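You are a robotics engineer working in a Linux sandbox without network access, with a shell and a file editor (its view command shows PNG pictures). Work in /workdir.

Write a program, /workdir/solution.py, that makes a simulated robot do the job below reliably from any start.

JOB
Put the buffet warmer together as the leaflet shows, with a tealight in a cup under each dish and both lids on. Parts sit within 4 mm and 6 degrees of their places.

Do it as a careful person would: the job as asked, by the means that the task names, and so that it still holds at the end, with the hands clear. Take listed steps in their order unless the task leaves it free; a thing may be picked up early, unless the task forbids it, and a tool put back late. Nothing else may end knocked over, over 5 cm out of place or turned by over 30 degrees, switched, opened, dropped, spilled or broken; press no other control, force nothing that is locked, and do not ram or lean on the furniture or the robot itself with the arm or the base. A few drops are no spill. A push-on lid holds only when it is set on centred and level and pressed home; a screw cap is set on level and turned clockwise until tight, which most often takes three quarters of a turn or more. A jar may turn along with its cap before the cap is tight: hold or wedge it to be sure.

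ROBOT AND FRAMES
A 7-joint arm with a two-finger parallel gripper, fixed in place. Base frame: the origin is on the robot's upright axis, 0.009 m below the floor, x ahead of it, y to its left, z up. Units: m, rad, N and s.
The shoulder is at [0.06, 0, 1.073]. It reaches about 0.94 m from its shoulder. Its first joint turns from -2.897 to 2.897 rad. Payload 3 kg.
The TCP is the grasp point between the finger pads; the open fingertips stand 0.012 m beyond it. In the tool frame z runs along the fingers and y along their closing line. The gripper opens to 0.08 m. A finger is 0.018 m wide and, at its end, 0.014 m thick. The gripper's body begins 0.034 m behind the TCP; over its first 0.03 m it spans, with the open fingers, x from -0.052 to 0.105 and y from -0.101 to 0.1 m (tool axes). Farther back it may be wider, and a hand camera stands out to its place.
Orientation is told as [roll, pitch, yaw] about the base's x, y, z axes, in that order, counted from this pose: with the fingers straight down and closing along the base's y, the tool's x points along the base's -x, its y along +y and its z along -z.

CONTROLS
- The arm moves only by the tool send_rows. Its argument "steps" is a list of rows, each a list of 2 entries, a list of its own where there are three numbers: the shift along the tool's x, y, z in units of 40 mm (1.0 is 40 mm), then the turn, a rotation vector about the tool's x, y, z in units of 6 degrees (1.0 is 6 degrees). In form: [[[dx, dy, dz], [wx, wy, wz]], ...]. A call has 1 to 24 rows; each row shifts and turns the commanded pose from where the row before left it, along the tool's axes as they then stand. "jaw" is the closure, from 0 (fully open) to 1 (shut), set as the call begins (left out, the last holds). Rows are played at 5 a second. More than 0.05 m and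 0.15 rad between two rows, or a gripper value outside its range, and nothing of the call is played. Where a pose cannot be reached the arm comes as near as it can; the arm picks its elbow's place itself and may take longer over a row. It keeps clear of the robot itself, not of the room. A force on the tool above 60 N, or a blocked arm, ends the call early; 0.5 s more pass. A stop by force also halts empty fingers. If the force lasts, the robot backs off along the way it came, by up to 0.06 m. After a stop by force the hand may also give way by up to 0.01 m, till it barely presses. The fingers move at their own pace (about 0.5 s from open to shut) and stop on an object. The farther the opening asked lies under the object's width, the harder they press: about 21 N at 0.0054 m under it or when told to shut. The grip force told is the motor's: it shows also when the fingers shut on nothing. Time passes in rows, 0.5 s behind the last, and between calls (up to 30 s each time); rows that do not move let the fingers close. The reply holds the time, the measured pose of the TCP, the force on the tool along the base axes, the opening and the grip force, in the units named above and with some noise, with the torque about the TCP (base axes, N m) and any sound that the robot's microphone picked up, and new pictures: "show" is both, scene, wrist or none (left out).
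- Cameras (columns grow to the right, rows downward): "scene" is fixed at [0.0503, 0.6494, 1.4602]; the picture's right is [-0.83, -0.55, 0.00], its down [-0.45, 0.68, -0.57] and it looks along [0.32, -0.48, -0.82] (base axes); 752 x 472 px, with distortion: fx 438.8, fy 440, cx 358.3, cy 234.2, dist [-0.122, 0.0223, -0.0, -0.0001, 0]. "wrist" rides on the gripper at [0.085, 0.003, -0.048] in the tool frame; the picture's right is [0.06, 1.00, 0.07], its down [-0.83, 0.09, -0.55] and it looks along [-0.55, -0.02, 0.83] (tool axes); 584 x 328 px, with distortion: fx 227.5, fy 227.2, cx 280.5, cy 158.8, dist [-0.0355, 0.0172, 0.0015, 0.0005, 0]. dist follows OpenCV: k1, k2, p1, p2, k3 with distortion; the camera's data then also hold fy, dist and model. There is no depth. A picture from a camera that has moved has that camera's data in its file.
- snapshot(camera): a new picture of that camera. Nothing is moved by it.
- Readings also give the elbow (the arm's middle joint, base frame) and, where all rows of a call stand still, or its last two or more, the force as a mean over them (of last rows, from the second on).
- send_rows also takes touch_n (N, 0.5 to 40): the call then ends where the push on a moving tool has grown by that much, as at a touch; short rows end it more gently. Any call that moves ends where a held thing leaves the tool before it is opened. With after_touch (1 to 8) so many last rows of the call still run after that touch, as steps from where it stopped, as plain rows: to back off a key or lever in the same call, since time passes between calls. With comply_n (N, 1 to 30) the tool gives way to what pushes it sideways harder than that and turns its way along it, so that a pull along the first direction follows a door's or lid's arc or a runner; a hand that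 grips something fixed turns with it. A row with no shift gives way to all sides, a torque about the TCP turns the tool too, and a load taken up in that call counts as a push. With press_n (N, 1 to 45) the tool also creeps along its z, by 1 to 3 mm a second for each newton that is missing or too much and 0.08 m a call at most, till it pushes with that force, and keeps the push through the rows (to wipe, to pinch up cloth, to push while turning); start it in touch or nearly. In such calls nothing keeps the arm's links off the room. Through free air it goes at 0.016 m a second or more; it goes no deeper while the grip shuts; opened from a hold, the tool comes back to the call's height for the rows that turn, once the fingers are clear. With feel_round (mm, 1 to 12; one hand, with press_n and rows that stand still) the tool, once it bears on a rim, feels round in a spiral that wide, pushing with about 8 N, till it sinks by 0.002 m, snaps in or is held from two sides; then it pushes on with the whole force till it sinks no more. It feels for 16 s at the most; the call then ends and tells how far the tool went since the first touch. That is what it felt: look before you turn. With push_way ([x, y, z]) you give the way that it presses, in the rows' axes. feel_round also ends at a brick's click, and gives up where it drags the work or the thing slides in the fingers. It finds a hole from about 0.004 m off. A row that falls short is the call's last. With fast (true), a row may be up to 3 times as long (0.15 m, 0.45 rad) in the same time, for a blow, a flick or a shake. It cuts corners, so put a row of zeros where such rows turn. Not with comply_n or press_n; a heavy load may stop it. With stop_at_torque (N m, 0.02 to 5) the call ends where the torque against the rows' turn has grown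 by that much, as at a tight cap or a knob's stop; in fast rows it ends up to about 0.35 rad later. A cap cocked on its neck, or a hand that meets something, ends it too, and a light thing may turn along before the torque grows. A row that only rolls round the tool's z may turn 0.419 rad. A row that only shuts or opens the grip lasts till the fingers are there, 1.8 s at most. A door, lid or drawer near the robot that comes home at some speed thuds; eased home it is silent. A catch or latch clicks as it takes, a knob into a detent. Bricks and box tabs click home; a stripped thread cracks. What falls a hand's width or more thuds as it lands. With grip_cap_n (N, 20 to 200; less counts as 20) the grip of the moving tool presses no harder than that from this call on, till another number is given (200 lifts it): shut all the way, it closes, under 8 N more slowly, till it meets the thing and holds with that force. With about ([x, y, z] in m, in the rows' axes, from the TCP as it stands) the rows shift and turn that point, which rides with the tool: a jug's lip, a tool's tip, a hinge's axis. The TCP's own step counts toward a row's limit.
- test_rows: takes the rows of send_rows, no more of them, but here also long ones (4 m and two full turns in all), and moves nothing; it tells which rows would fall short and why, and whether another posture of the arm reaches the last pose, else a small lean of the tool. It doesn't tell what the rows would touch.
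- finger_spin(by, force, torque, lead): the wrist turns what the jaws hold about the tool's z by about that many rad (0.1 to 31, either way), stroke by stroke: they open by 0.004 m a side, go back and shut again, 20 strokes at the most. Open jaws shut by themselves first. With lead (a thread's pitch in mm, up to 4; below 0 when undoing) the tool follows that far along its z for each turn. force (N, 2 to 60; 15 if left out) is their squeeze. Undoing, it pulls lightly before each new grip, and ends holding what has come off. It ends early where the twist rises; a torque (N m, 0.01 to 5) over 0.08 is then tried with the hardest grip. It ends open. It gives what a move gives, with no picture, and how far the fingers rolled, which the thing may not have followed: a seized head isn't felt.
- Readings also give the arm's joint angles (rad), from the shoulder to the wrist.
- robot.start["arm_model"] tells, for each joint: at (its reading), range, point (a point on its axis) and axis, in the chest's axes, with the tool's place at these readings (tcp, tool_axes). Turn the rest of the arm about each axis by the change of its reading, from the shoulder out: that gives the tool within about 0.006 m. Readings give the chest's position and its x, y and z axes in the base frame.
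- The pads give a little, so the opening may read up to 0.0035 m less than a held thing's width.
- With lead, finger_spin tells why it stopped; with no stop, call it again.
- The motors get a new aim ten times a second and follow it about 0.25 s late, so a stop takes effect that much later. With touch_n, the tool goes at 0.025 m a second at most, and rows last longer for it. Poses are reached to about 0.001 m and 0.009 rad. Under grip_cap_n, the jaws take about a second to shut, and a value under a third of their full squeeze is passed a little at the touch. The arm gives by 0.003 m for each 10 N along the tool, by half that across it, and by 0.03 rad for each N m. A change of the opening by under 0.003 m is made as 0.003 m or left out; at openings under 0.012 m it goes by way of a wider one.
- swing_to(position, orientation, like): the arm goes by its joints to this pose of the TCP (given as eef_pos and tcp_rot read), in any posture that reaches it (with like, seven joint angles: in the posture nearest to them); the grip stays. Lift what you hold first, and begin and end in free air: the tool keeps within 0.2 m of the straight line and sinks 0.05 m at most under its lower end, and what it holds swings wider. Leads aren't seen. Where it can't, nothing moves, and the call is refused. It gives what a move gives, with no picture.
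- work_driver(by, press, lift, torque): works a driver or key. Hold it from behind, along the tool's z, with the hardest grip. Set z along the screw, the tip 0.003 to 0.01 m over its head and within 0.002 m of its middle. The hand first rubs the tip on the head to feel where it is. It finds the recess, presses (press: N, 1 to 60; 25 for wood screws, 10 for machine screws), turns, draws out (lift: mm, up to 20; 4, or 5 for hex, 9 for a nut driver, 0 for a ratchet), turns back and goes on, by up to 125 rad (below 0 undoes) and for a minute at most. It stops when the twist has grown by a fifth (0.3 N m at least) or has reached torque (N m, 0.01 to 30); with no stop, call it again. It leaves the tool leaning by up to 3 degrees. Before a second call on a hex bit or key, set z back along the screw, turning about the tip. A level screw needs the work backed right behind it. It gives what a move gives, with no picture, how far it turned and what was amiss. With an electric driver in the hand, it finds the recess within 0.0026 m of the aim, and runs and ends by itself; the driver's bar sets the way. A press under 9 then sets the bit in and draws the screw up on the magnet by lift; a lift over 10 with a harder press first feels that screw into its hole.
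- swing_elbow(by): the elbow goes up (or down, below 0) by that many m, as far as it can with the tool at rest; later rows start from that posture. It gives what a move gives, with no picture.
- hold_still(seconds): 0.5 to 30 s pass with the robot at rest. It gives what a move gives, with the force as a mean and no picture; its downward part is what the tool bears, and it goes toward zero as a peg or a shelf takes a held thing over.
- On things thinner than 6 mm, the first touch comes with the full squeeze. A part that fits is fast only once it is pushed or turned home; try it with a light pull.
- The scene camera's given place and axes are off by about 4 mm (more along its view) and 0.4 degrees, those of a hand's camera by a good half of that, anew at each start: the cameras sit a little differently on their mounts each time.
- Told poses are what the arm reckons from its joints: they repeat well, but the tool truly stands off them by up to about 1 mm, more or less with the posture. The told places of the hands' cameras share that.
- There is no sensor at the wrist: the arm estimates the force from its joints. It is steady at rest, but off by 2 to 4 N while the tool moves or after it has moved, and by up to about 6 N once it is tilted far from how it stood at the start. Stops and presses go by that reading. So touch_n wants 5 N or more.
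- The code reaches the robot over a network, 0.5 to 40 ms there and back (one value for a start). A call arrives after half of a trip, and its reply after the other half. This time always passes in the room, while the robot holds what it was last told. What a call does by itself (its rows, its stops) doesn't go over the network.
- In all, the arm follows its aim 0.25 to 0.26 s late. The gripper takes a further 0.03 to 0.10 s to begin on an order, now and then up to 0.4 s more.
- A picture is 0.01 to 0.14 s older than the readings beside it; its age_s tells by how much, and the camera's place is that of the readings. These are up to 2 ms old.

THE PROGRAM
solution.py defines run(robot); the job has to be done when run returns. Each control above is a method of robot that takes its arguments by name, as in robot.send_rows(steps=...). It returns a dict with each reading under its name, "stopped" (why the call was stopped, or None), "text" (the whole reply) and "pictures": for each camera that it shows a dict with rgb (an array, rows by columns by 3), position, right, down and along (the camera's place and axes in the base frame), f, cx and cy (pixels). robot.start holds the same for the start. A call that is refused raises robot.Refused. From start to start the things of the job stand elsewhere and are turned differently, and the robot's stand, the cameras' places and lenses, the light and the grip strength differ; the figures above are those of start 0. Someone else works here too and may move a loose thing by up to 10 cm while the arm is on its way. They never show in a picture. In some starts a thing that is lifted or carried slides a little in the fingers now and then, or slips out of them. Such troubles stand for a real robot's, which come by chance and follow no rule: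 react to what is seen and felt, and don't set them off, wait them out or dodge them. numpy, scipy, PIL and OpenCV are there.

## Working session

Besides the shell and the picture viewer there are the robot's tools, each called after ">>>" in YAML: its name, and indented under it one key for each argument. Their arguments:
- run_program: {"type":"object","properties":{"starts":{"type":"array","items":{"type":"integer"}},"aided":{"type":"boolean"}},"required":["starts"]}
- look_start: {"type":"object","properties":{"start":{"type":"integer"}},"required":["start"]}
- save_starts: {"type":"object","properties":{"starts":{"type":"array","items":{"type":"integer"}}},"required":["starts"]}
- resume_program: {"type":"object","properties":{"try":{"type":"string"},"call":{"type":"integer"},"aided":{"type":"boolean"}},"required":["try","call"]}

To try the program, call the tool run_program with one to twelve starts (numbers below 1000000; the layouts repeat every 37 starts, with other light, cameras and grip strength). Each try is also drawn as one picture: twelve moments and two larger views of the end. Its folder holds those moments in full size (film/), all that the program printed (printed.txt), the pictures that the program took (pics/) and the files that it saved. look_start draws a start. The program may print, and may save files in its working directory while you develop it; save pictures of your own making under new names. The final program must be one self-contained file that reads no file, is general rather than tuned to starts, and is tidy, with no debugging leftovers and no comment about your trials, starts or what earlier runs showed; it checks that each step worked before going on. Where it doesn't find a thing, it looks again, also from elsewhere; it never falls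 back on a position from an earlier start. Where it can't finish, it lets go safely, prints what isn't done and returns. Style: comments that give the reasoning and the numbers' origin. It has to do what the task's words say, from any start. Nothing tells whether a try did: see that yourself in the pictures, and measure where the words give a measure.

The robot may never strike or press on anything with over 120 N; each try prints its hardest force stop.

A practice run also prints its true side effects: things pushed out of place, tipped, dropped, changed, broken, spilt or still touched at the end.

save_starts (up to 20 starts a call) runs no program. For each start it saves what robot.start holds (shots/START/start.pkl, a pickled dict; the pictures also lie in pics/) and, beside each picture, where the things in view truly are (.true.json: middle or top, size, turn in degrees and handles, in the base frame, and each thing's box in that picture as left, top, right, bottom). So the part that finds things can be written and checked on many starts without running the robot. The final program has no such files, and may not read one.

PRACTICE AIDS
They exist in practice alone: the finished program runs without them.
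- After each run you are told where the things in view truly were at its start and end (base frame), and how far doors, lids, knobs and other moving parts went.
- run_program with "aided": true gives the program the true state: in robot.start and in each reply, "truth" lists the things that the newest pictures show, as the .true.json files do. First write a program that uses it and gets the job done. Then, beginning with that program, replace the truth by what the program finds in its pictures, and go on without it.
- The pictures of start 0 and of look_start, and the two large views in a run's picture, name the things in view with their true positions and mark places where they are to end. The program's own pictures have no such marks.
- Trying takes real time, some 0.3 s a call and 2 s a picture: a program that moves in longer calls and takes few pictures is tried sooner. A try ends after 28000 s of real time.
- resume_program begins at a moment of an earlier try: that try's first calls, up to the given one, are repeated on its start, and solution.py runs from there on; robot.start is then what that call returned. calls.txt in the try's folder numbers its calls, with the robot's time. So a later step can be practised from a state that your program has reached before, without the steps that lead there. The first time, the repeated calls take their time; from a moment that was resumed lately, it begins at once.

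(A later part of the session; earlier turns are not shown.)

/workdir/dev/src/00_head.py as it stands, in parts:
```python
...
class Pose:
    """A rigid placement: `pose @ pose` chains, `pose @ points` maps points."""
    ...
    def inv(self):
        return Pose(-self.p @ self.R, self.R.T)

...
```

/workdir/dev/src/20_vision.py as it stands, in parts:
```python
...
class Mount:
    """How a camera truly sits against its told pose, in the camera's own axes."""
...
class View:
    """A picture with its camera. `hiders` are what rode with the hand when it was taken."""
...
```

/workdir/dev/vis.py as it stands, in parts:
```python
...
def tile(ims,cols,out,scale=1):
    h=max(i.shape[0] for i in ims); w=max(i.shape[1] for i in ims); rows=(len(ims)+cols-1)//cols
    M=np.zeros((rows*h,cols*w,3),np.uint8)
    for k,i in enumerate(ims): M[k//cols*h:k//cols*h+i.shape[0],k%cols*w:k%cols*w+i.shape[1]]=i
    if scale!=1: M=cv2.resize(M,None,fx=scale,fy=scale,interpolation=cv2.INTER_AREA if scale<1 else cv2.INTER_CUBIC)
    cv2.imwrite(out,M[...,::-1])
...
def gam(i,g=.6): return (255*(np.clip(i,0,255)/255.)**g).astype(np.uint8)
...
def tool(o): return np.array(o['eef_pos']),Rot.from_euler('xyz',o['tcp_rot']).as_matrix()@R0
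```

```bash
cd /workdir; cat dev/lib.py dev/vis.py dev/x_survey.py dev/dims.py dev/t1.py dev/montage.py
```

```text
import glob,types,sys,os
S=types.ModuleType('S'); sys.modules['S']=S
D=os.path.dirname(os.path.abspath(__file__))
for f in sorted(glob.glob(D+'/src/*.py')): exec(compile(open(f).read(),f,'exec'),S.__dict__)
from S import *
from vis import tile,gam,rect,tool
import pickle,json
def draw(view,parts,others=None,k=2,g=.7,match=True,crop=None):
    im=cv2.resize(gam(view.rgb,g),None,fx=k,fy=k,interpolation=cv2.INTER_CUBIC)
    P=[]
    for s in sight(parts,[view],parts if others is None else others):
        px=view.project(s.points()); s.match(2.5); P.append(px)
        for p,m,u in zip(px,s.miss,s.sure):
            col=(0,255,0) if abs(m)<.4 and u>.3 else (255,255,0) if abs(m)<.9 and u>.3 else (255,0,0) if u>.3 else (0,100,255)
            cv2.circle(im,tuple(np.round(((p+.5)*k-.5)*16).astype(int)),14,col,-1,cv2.LINE_AA,4)
    if crop and P:
        c=(np.vstack(P).mean(0)*k).astype(int); x=np.clip(c[0]-crop[0]//2,0,im.shape[1]-crop[0]); y=np.clip(c[1]-crop[1]//2,0,im.shape[0]-crop[1]); im=im[y:y+crop[1],x:x+crop[0]]
    return im
NAMES={'warmer base':'base','top frame':'frame','side panel':'panel','burner cup':'cup','tealight':'tealight','small steel dish':'dish','small steel lid':'lid'}
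def truth_parts(T):
    sc=[t['size'][0]/.28 for t in T if t['name']=='top frame'][0]
    return [Part(NAMES[t['name']],upright([*t['centre'][:2],t['foot_top_z'][0]],np.radians(t['yaw'])),sc) for t in T if t['name'] in NAMES]
def truth_of(s):
    T=json.load(open(f'{D}/../shots/{s}/pics/000_scene.true.json'))['things']
    for t in json.load(open(f'{D}/../shots/{s}/pics/000_wrist.true.json'))['things']:
        if not any(t['centre']==u['centre'] for u in T): T.append(t)
    return T
np.set_printoptions(suppress=True,linewidth=200,precision=4)
import numpy as np,cv2,pickle
from scipy.spatial.transform import Rotation as Rot
R0=np.diag([-1.,1,-1])
def tile(ims,cols,out,scale=1):
    h=max(i.shape[0] for i in ims); w=max(i.shape[1] for i in ims); rows=(len(ims)+cols-1)//cols
    M=np.zeros((rows*h,cols*w,3),np.uint8)
    for k,i in enumerate(ims): M[k//cols*h:k//cols*h+i.shape[0],k%cols*w:k%cols*w+i.shape[1]]=i
    if scale!=1: M=cv2.resize(M,None,fx=scale,fy=scale,interpolation=cv2.INTER_AREA if scale<1 else cv2.INTER_CUBIC)
    cv2.imwrite(out,M[...,::-1])
def proj(p,X):
    R=np.array([p['right'],p['down'],p['along']]); c=(X-p['position'])@R.T; x=c[...,0]/c[...,2]; y=c[...,1]/c[...,2]
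    k1,k2,p1,p2,k3=p['dist']; r=x*x+y*y; g=1+k1*r+k2*r*r
    return np.stack([p['f']*(x*g+2*p1*x*y+p2*(r+2*x*x))+p['cx'],p['fy']*(y*g+p1*(r+2*y*y)+2*p2*x*y)+p['cy']],-1)
def gam(i,g=.6): return (255*(np.clip(i,0,255)/255.)**g).astype(np.uint8)
def rect(p,o,u,v,ur,vr,res,grid=.01,g=.6,pr=None):
    a=np.arange(ur[0],ur[1],res); b=np.arange(vr[0],vr[1],res); X=o+a[None,:,None]*u+b[:,None,None]*v
    m=(pr(X) if pr else proj(p,X)).astype(np.float32); im=gam(cv2.remap(p['rgb'],m[...,0],m[...,1],cv2.INTER_CUBIC),g)
    if grid:
        for x in np.arange(np.ceil(ur[0]/grid),ur[1]/grid):
            for y in np.arange(np.ceil(vr[0]/grid),vr[1]/grid): cv2.circle(im,(int(round((x*grid-ur[0])/res)),int(round((y*grid-vr[0])/res))),1,(255,0,0) if x==0 or y==0 else (0,255,255),-1)
            if x%2==0: cv2.putText(im,'%d'%round(x*grid*1000),(int((x*grid-ur[0])/res)-10,10),0,.35,(255,255,0))
        for y in np.arange(np.ceil(vr[0]/grid),vr[1]/grid):
            if y%2==0: cv2.putText(im,'%d'%round(y*grid*1000),(0,int((y*grid-vr[0])/res)+3),0,.35,(255,255,0))
    return im
def tool(o): return np.array(o['eef_pos']),Rot.from_euler('xyz',o['tcp_rot']).as_matrix()@R0
import pickle
def run(robot):
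    arm=Arm(robot); log=[('start',robot.start)]
    T=robot.start['truth']; b=[t for t in T if t['name']=='warmer base'][0]
    c=np.array([*b['centre'][:2],b['foot_top_z'][0]]); az=bearing(c-arm.shoulder)
    a=az+wrap(np.radians(b['yaw']+90)-az,np.pi); u=heading(a); v=heading(a+np.pi/2)
    w=robot.start['pictures']['wrist']; cam=arm.pose.inv()@np.array(w['position'])
    for du,dv,h,yaw,lean,roll in ((-.05,.48,.33,-1.2,0,0),(-.03,.15,.25,-1.57,0,0),(-.27,.33,.33,0,0,0),(-.27,0,.33,0,0,0),(-.17,0,.17,0,.3,0),(-.27,-.3,.33,0,0,0),(-.03,-.45,.33,1.57,0,0),(-.03,-.15,.25,1.57,0,0),(-.12,-.13,.23,1.57,0,-.35),(.07,0,.25,3.0,0,0)):
        g=hand_pose((0,0,0),a+yaw,lean,roll); g=g.shifted(c+du*u+dv*v+h*Z-g@cam)
        for k in range(12):
            if arm.posture(g,.01) is not None or lean or roll: break
            g=g.shifted(-.02*heading(bearing(g.p-arm.shoulder)))
        st=arm.move(g,rest=2,show='wrist'); log.append(('survey',arm.reply))
        print(k,st,((arm.pose.p-g.p)*1000).round(1),arm.joints,None if arm.posture(g) is None else arm.posture(g).round(2))
    arm.grip(0.02,show='wrist'); log.append(('jaw',arm.reply))
    pickle.dump(log,open('log.pkl','wb'))
    def rel(): d=p0.inv()@arm.pose; return (d.p*1000).round(1).tolist(),(rotvec(d.R)*1000).round(0).tolist()
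    for row in ([[0,.3/40,0],[0,0,0]],[[0,-.3/40,0],[0,0,0]],[[1/40,0,0],[0,0,0]],[[0,0,0],[0,0,.03]],[[0,0,0],[0,0,-.03]],[[0,0,0],[.03,0,0]]):
        if robot.start['pictures']['wrist']['f']>212: break
        p0=arm.pose; print(row)
        for i in range(6): arm.take(robot.send_rows(steps=[row])); print('   ',rel())
from lib import *
import sys,time
KEYS='BASE_HALF RING CHANNEL MOUTH FRAME_HALF OPENING SLOT HANDLE PANEL TAB FLANGE BOWL BOWL_FOOT LID KNOB CUP LIGHT'.split()
for k in KEYS: setattr(S,k,[float(v) for v in getattr(S,k)])
idx=[(k,i) for k in KEYS for i in range(len(getattr(S,k)))]
runs=[]
for r in sys.argv[1:]:
    L=pickle.load(open(f'../runs/{r}/log.pkl','rb'))
    parts=truth_parts(truth_of(int(r.split('start')[1]))); m=Mount(.003,.005)
    V=[View(o['pictures']['wrist'],m) for t,o in L[1:] if 'wrist' in o['pictures'] and t!='jaw']
    runs.append((r,parts,[p.pose for p in parts],V,m,parts[0].scale)); del L
    fit(parts,V,parts,[.0005,.0005,.0005,.002,.002,.01],(8,6,4,3),True)
D0=np.array([getattr(S,k)[i] for k,i in idx]); nd=len(idx)
for it,reach in enumerate((3,3,2.5,2,2,1.5,1.5,1.5)):
    sh=S.all_shapes(); dE={n:np.zeros((len(s.edges),3,nd)) for n,s in sh.items()}
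    if it in(0,4):
        for j,(k,i) in enumerate(idx):
            getattr(S,k)[i]+=.01; s2=S.all_shapes(); getattr(S,k)[i]-=.01
            for n in sh: dE[n][:,:,j]=(s2[n].edges[:,:3]-sh[n].edges[:,:3])/.01
        DE=dE
    Hd=np.eye(nd)/2**2; gd=Hd@(np.array([getattr(S,k)[i] for k,i in idx])-D0); back=[]
    for r,parts,P0,V,m,s0 in runs:
        for p in parts: p.shape=sh[p.name]
        c=6*len(parts); n=c+7+6*len(V)
        st=np.r_[np.resize([.0007,.0007,.0005,.003,.003,.01],c),.001,m.doubt,np.resize([.0003]*3+[.0005]*3,6*len(V))]**-2.
        for v in V:
            if not hasattr(v,'t0'): v.t0=v.told; v.e=np.zeros(6)
        x=np.r_[np.ravel([np.r_[a.pose.p-b.p,rotvec(a.pose.R@b.R.T)] for a,b in zip(parts,P0)]),parts[0].scale/s0-1,m.error,np.ravel([v.e for v in V])]
        H=np.zeros((n+nd,n+nd)); H[:n,:n]=np.diag(st); g=np.r_[st*x,np.zeros(nd)]; res=[]
        for s in sight(parts,V,parts):
            s.match(reach); pts,miss,sl=s.residuals(); arm=pts-s.part.pose.p; eye=s.view.pose
            Jc=np.hstack([-sl@eye.R,-np.cross(pts-eye.p,sl)@eye.R])
            J=np.hstack([sl,np.cross(arm,sl),np.sum(sl*arm,1,keepdims=True),Jc,Jc,np.einsum('na,nad->nd',sl@s.part.pose.R*s.part.scale,DE[s.part.name][s.index])])
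            w=s.sure*s.worth/(1+(miss/(.4*reach))**2)**2/1.5**2
            wh=np.r_[6*parts.index(s.part)+np.arange(6),c+np.arange(7),c+7+6*V.index(s.view)+np.arange(6),n+np.arange(nd)]
            H[np.ix_(wh,wh)]+=J.T@(J*w[:,None]); g[wh]+=J.T@(w*miss); res.append(miss[s.sure>.5])
        A=np.linalg.solve(H[:n,:n],np.c_[H[:n,n:],g[:n]]); Hd+=H[n:,n:]-H[n:,:n]@A[:,:-1]; gd+=g[n:]-H[n:,:n]@A[:,-1]; back.append((A,np.median(abs(np.concatenate(res)))))
    d=-np.linalg.solve(Hd,gd)
    for (k,i),x in zip(idx,d): getattr(S,k)[i]+=x
    for (r,parts,P0,V,m,s0),(A,_) in zip(runs,back):
        x=-A[:,-1]-A[:,:-1]@d; c=6*len(parts)
        for p,mv in zip(parts,x[:c].reshape(-1,6)): p.pose=p.pose.turned(mv[3:]).shifted(mv[:3]); p.scale*=1+x[c]
        m.error+=x[c+1:c+7]
        for v,e in zip(V,x[c+7:].reshape(-1,6)): v.e=v.e+e; v.told=v.t0@Pose(v.e[:3],turn(v.e[3:]))
    print(it,[round(b[1],3) for b in back])
sd=np.sqrt(np.diag(np.linalg.inv(Hd)))
for k in KEYS: print(k,'=',np.round(getattr(S,k),2).tolist(),' #',np.round([s for (kk,i),s in zip(idx,sd) if kk==k],2))
for r,parts,P0,V,m,s0 in runs:
    print(r,'mount',(m.error*1000).round(2),'scale %.4f %.4f'%(s0,parts[0].scale),'view sd',(np.std([v.e for v in V],0)*1000).round(2))
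    print('   ',' '.join('%s%s'%(p.name[0],((p.pose.p-q.p)*1000).round(1).tolist()) for p,q in zip(parts,P0)))
pickle.dump({r:(m.error,[(p.name,p.pose.p,p.pose.R,p.scale) for p in parts]) for r,parts,P0,V,m,s0 in runs},open('ref.pkl','wb'))
r,parts,P0,V,m,s0=runs[0]
tile([draw(V[i-7],parts,k=1.7) for i in (14,17,27,34,41,45)],2,'../view/a.png')
r,parts,P0,V,m,s0=runs[4]
tile([draw(v,parts,k=1.15) for v in V],3,'../view/b.png')
from lib import *
import time
L=pickle.load(open('../runs/005_start9/log.pkl','rb'))
for pix in (0,-.5):
    S.PIX=pix
    parts=truth_parts(L[0][1]['truth']); P0=[p.pose for p in parts]
    m=Mount(.003,.005); V=[View(o['pictures']['wrist'],m) for t,o in L[7:50]]
    t=time.time(); sd=fit(parts,V,parts,[.003,.003,.003,.002,.002,.02],(8,6,4,3,2,1.5,1.5),True); print(time.time()-t)
    print(m.error*1000,parts[0].scale,sd[-7:]*1000)
    for p,q in zip(parts,P0): print(p.name,(p.pose.p-q.p)*1000,np.degrees(rotvec(p.pose.R@q.R.T)),support(p,V,parts))
tile([draw(V[i-7],parts,k=1.7) for i in (7,17,27,34,41,45)],2,'../view/a.png')
import cv2,sys,numpy as np
def mont(fs,cols,out,scale=1):
    ims=[cv2.imread(f) for f in fs]
    h=max(i.shape[0] for i in ims); w=max(i.shape[1] for i in ims)
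    rows=(len(ims)+cols-1)//cols
    M=np.zeros((rows*h,cols*w,3),np.uint8)
    for k,i in enumerate(ims):
        M[k//cols*h:k//cols*h+i.shape[0],k%cols*w:k%cols*w+i.shape[1]]=i
        cv2.putText(M,fs[k][-34:],(k%cols*w+4,k//cols*h+14),0,.45,(0,255,255),1)
    if scale!=1: M=cv2.resize(M,None,fx=scale,fy=scale,interpolation=cv2.INTER_AREA if scale<1 else cv2.INTER_CUBIC)
    cv2.imwrite(out,M)
if __name__=='__main__':
    mont(sys.argv[4:],int(sys.argv[2]),sys.argv[1],float(sys.argv[3]))
```

View /workdir/start0/pics/000_scene.png

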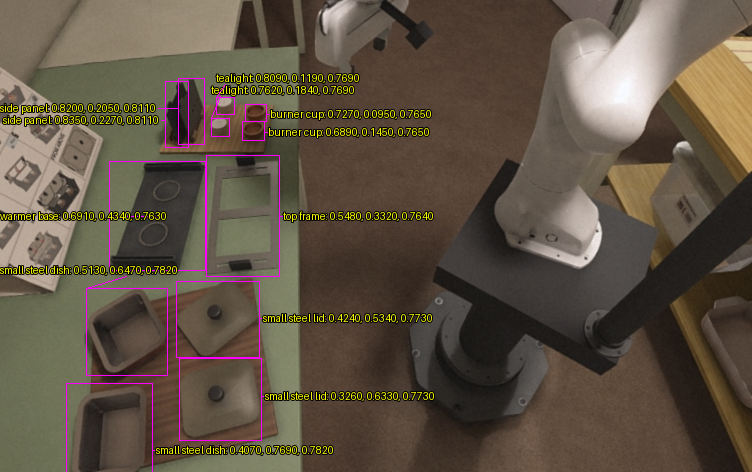

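View /workdir/view/b.png

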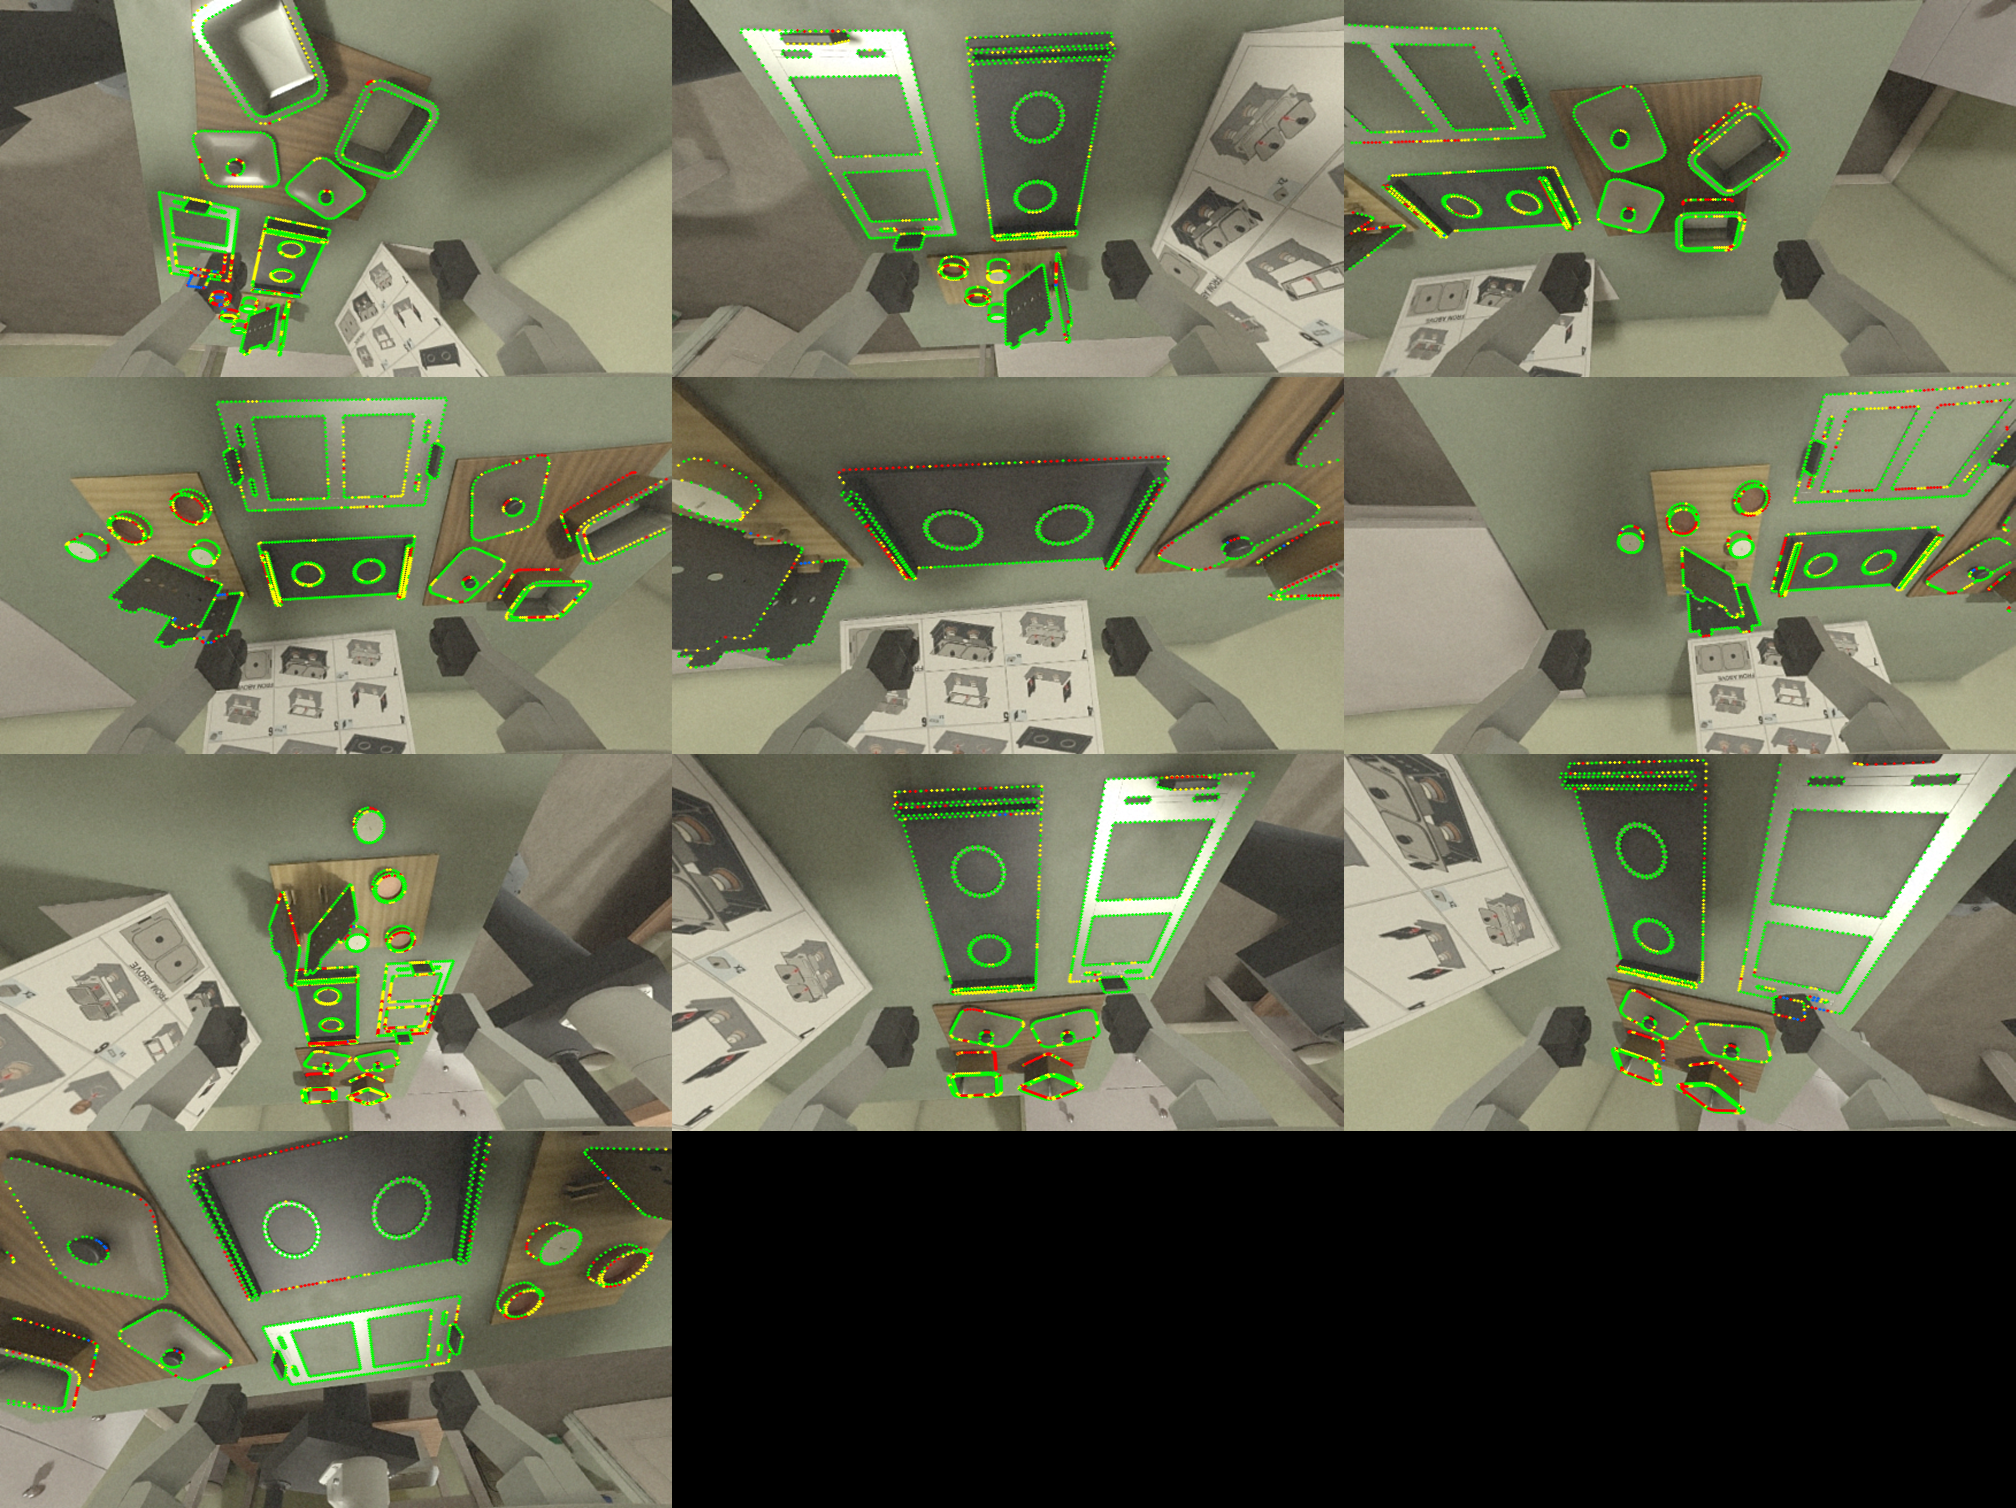

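View /workdir/view/a.png

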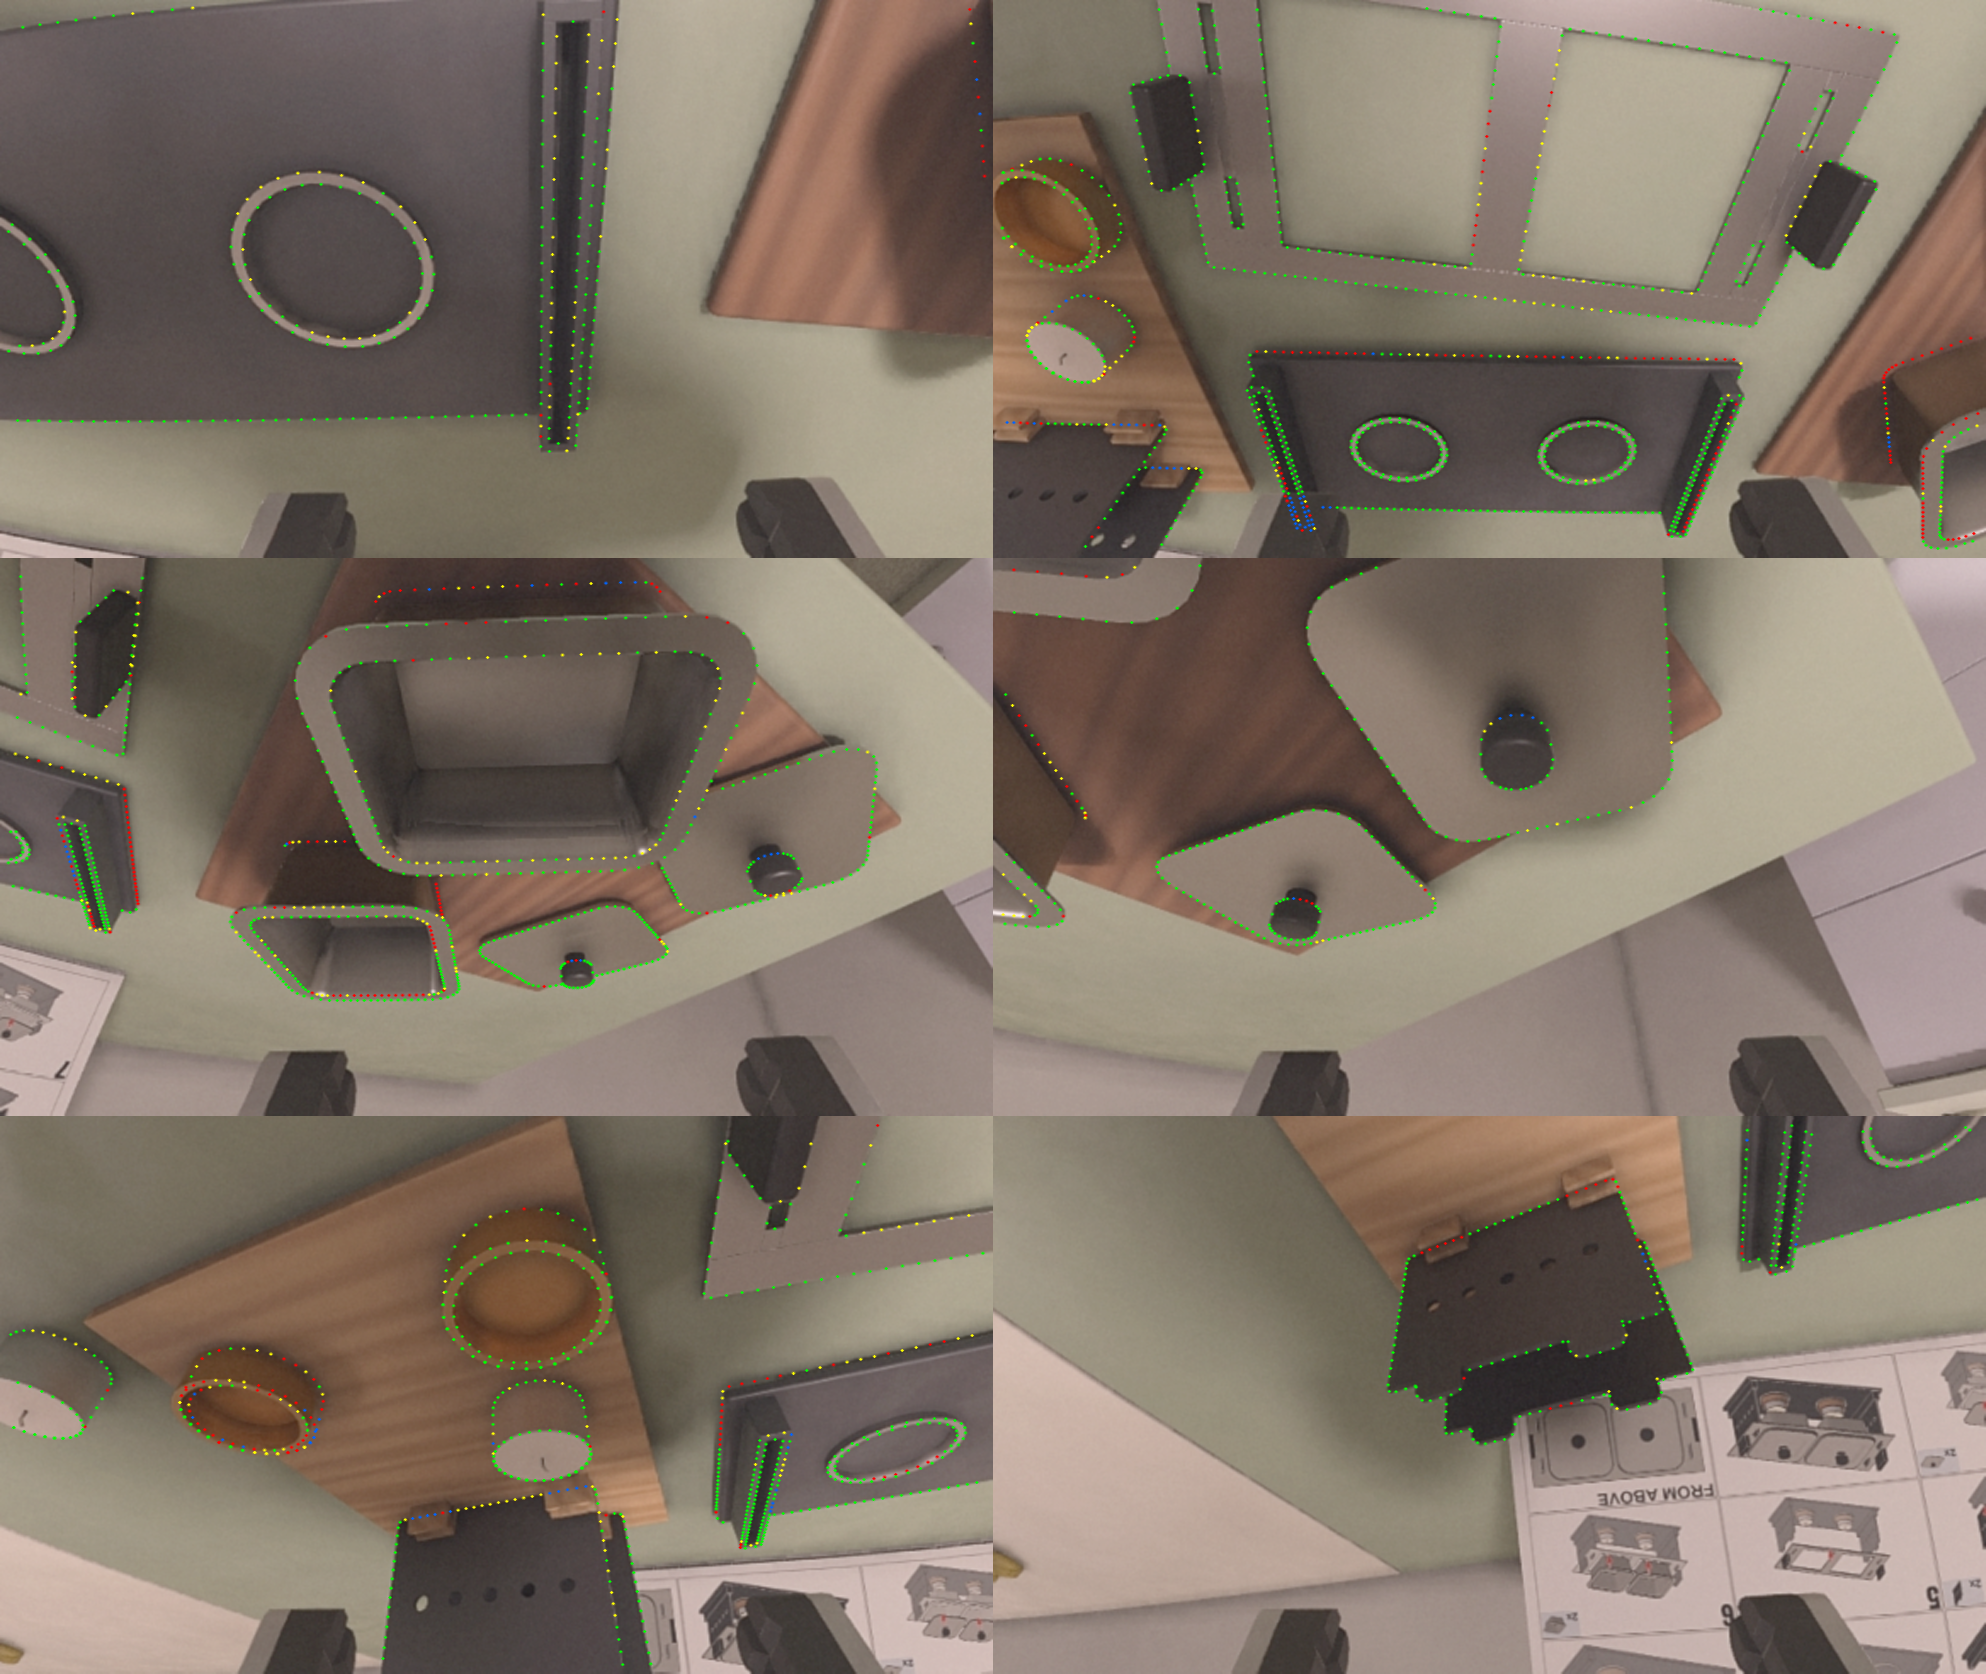

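```bash
cd /workdir; python3 -c "
import json
T=json.load(open('shots/0/pics/000_scene.true.json'))
for k,v in T.items():
    if k!='things': print(k,v)
for t in T['things']: print(t)
"
```

```text
time_s 0.0
{'name': 'warmer base', 'centre': [0.691, 0.434, 0.763], 'size': [0.268, 0.135, 0.027], 'yaw': -55.0, 'tilt': 0, 'foot_top_z': [0.749, 0.776], 'box': [109, 161, 205, 270]}
{'name': 'top frame', 'centre': [0.548, 0.332, 0.764], 'size': [0.278, 0.139, 0.03], 'yaw': -49.0, 'tilt': 0, 'foot_top_z': [0.749, 0.779], 'box': [206, 155, 279, 276]}
{'name': 'side panel', 'centre': [0.82, 0.205, 0.811], 'size': [0.119, 0.003, 0.108], 'yaw': 123.0, 'tilt': 0, 'foot_top_z': [0.757, 0.865], 'box': [178, 78, 204, 144]}
{'name': 'burner cup', 'centre': [0.689, 0.145, 0.765], 'size': [0.048, 0.048, 0.016], 'yaw': -16.0, 'tilt': 0, 'foot_top_z': [0.757, 0.773], 'box': [242, 121, 264, 140]}
{'name': 'tealight', 'centre': [0.762, 0.184, 0.769], 'size': [0.038, 0.038, 0.024], 'yaw': -140.0, 'tilt': 0, 'foot_top_z': [0.757, 0.781], 'box': [211, 118, 229, 136]}
{'name': 'small steel dish', 'centre': [0.407, 0.769, 0.782], 'size': [0.107, 0.124, 0.05], 'yaw': 46.0, 'tilt': 0, 'foot_top_z': [0.757, 0.807], 'handles': [[0.373, 0.734, 0.807], [0.441, 0.804, 0.807]], 'box': [66, 383, 152, 486]}
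{'name': 'small steel lid', 'centre': [0.326, 0.633, 0.773], 'size': [0.103, 0.12, 0.033], 'yaw': 140.0, 'tilt': 0, 'foot_top_z': [0.757, 0.79], 'box': [179, 358, 261, 440]}
{'name': 'side panel', 'centre': [0.835, 0.227, 0.811], 'size': [0.119, 0.003, 0.108], 'yaw': 122.0, 'tilt': 0, 'foot_top_z': [0.757, 0.865], 'box': [165, 81, 188, 147]}
{'name': 'burner cup', 'centre': [0.727, 0.095, 0.765], 'size': [0.048, 0.048, 0.016], 'yaw': -95.0, 'tilt': 0, 'foot_top_z': [0.757, 0.773], 'box': [245, 104, 266, 121]}
{'name': 'tealight', 'centre': [0.809, 0.119, 0.769], 'size': [0.038, 0.038, 0.024], 'yaw': 62.0, 'tilt': 0, 'foot_top_z': [0.757, 0.781], 'box': [216, 97, 234, 114]}
{'name': 'small steel dish', 'centre': [0.513, 0.647, 0.782], 'size': [0.107, 0.124, 0.05], 'yaw': -108.0, 'tilt': 0, 'foot_top_z': [0.757, 0.807], 'handles': [[0.528, 0.693, 0.807], [0.498, 0.6, 0.807]], 'box': [86, 288, 167, 375]}
{'name': 'small steel lid', 'centre': [0.424, 0.534, 0.773], 'size': [0.103, 0.12, 0.033], 'yaw': -12.0, 'tilt': 0, 'foot_top_z': [0.757, 0.79], 'box': [176, 281, 259, 357]}
```

```bash
cd /workdir; for r in runs/006_*; do if grep -q '^\[\[' $r/printed.txt; then echo $r; tail -42 $r/printed.txt; break; fi; done; python3 -c "
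import pickle
L=pickle.load(open('runs/006_start0/log.pkl','rb'))
print(L[3][1]['text']); print({k:v for k,v in L[3][1]['pictures']['wrist'].items() if k!='rgb'}); print(L[3][1].keys()); print(L[0][1]['arm_model'])
"
```

```text
runs/006_start4
[[0, 0.0075, 0], [0, 0, 0]]
    ([0.0, 0.0, 0.0], [0.0, 0.0, 0.0])
    ([-0.0, 0.0, -0.1], [0.0, 0.0, 0.0])
    ([0.3, 0.9, 0.1], [0.0, 0.0, 2.0])
    ([0.4, 0.9, 0.2], [0.0, 0.0, 0.0])
    ([0.4, 0.9, 0.1], [0.0, 0.0, 0.0])
    ([0.7, 1.7, -0.0], [0.0, 0.0, 2.0])
[[0, -0.0075, 0], [0, 0, 0]]
    ([-0.1, -0.1, 0.1], [-0.0, -0.0, -2.0])
    ([-0.6, -1.1, 0.1], [-0.0, -0.0, -2.0])
    ([-0.5, -1.0, 0.1], [-0.0, -0.0, -2.0])
    ([-0.5, -1.0, 0.1], [-0.0, -0.0, -2.0])
    ([-0.7, -1.4, 0.2], [0.0, 0.0, 0.0])
    ([-0.7, -2.0, 0.0], [-0.0, -0.0, -2.0])
[[0.025, 0, 0], [0, 0, 0]]
    ([0.8, -0.3, 0.1], [0.0, 0.0, 2.0])
    ([2.1, 0.1, -0.1], [0.0, 0.0, 0.0])
    ([2.9, -0.3, 0.3], [0.0, 0.0, 0.0])
    ([4.1, 0.1, 0.3], [0.0, 0.0, 2.0])
    ([5.2, 0.0, 0.5], [0.0, 0.0, 2.0])
    ([5.8, -0.5, 0.6], [0.0, 0.0, 0.0])
[[0, 0, 0], [0, 0, 0.03]]
    ([0.1, -0.0, -0.3], [0.0, 0.0, 0.0])
    ([0.3, 0.4, -0.2], [0.0, 0.0, 11.0])
    ([0.2, 0.4, -0.3], [0.0, 0.0, 9.0])
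    ([0.3, 0.4, -0.2], [0.0, 0.0, 20.0])
    ([0.3, 0.4, -0.3], [0.0, 0.0, 20.0])
    ([0.3, 0.4, -0.3], [0.0, 0.0, 20.0])
[[0, 0, 0], [0, 0, -0.03]]
    ([-0.1, -0.1, 0.0], [0.0, 0.0, 0.0])
    ([0.0, 0.0, 0.0], [0.0, 0.0, 0.0])
    ([-0.1, -0.1, 0.0], [-0.0, 0.0, -11.0])
    ([0.0, 0.0, 0.1], [-0.0, -0.0, -9.0])
    ([0.0, 0.0, 0.0], [-0.0, -0.0, -9.0])
    ([-0.1, -0.1, 0.0], [-0.0, -0.0, -18.0])
[[0, 0, 0], [0.03, 0, 0]]
    ([0.1, 0.1, 0.1], [0.0, 0.0, 0.0])
    ([0.1, 0.1, -0.0], [0.0, 0.0, 0.0])
    ([0.3, 0.1, -0.0], [9.0, -4.0, 0.0])
    ([0.2, 0.0, 0.1], [9.0, -4.0, 0.0])
    ([-0.0, 0.0, -0.1], [12.0, 5.0, -2.0])
    ([0.2, 0.1, -0.0], [19.0, 1.0, -2.0])
clock: 10.0
eef_pos: [0.3513, 0.5971, 1.0297]
tcp_rot: [-0.002, -0.002, 0.606]
contact_force: [1.0, -0.9, 0.1]
mean force: [0.71, -1.07, -0.07]
wrist_torque: [0.28, 0.26, -0.06]
gripper_width: 0.08
grasp_force: 0.0
joint angles: [0.677, 0.436, 0.52, 1.642, -0.237, 1.126, 0.654]
elbow: [0.1889, 0.1561, 1.3291]
joints allow a turn about the tool's z of: [1.571, -4.712]
chest position: [0.0, 0.0003, 1.0731]
chest axes: [[1.0, 0.0, 0.0], [0.0, 1.0, 0.0], [0.0, 0.0, 1.0]]
{'position': array([0.28  , 0.5509, 1.0781]), 'right': array([-0.6173,  0.7837, -0.0687]), 'down': array([0.6318, 0.546 , 0.5502]), 'along': array([ 0.4687,  0.2962, -0.8322]), 'f': 227.5, 'cx': 280.5, 'cy': 158.8, 'fy': 227.2, 'dist': array([-0.0355,  0.0172,  0.0015,  0.0005,  0.    ]), 'model': 'radial', 'age_s': 0.042}
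dict_keys(['stopped', 'text', 'clock', 'eef_pos', 'tcp_rot', 'contact_force', 'mean force', 'wrist_torque', 'gripper_width', 'grasp_force', 'joint angles', 'elbow', "joints allow a turn about the tool's z of", 'chest position', 'chest axes', 'truth', 'pictures'])
{'at': [0.47019, -0.60196, -0.07313, 2.66564, -0.04625, 1.07826, 0.43214], 'range': [[-2.86234, 2.86234], [-1.72788, 1.72788], [-2.86234, 2.86234], [0.10472, 3.03687], [-2.86234, 2.86234], [-0.57596, 3.12414], [-3.64774, 2.07694]], 'point': [[0.06, 0.0, 0.0], [0.06, 0.0, 0.0], [-0.0995, -0.0811, 0.2604], [-0.0363, -0.0557, 0.307], [0.3078, 0.0988, 0.1977], [0.3078, 0.0988, 0.1977], [0.3876, 0.1356, 0.0906]], 'axis': [[0.0, 0.0, 1.0], [-0.4531, 0.8914, 0.0], [-0.5048, -0.2566, 0.8242], [-0.3982, 0.9164, 0.0414], [0.7997, 0.3689, -0.4737], [-0.4185, 0.9082, 0.0007], [-0.0012, 0.0003, -1.0]], 'slides': [False, False, False, False, False, False, False], 'tcp': [0.3875, 0.1356, -0.0094], 'tool_axes': [[-1.0, 0.0004, 0.0012], [0.0004, 1.0, 0.0003], [-0.0012, 0.0003, -1.0]]}
```

```bash
cd /workdir/dev; cat > t2.py <<'E'
from lib import *
ims=[]
for s in (0,3,4,7,8,10):
    L=pickle.load(open(f'../runs/006_start{s}/log.pkl','rb'))
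    o=L[-1][1]; p=o['pictures']['wrist']; P,R=tool(o); T=Pose(P,R)
    v=View(p,Mount(1,1)); c=T.inv()@v.pose
    print(s,c.p*1000,c.R[:,2],p['f'],p['cx'],p['cy'],p['rgb'].shape,o['gripper_width'])
    ims.append(gam(p['rgb']))
tile(ims,3,'../view/a.png')
E
python3 t2.py
```

```text
0 [ 85.0366   2.6499 -48.7515] [-0.5488 -0.0242  0.8356] 227.5 280.5 158.8 (328, 584, 3) 0.0204
3 [ 86.6376   4.3941 -52.0471] [-0.5154  0.0579  0.855 ] 246.6 294.2 170.5 (328, 584, 3) 0.0202
4 [ 85.671    2.6768 -52.4572] [-0.5249  0.0266  0.8508] 211.7 289.6 164.9 (328, 584, 3) 0.0203
7 [ 85.036    2.889  -50.9377] [-0.6226  0.0294  0.782 ] 204.9 299.7 162.3 (328, 584, 3) 0.0198
8 [ 93.237   -1.5104 -53.7866] [-0.6003 -0.0024  0.7998] 242.6 283.9 166.4 (328, 584, 3) 0.0199
10 [ 88.4693   2.807  -48.6827] [-0.4937 -0.0462  0.8684] 231.5 278.7 173.8 (328, 584, 3) 0.02
```

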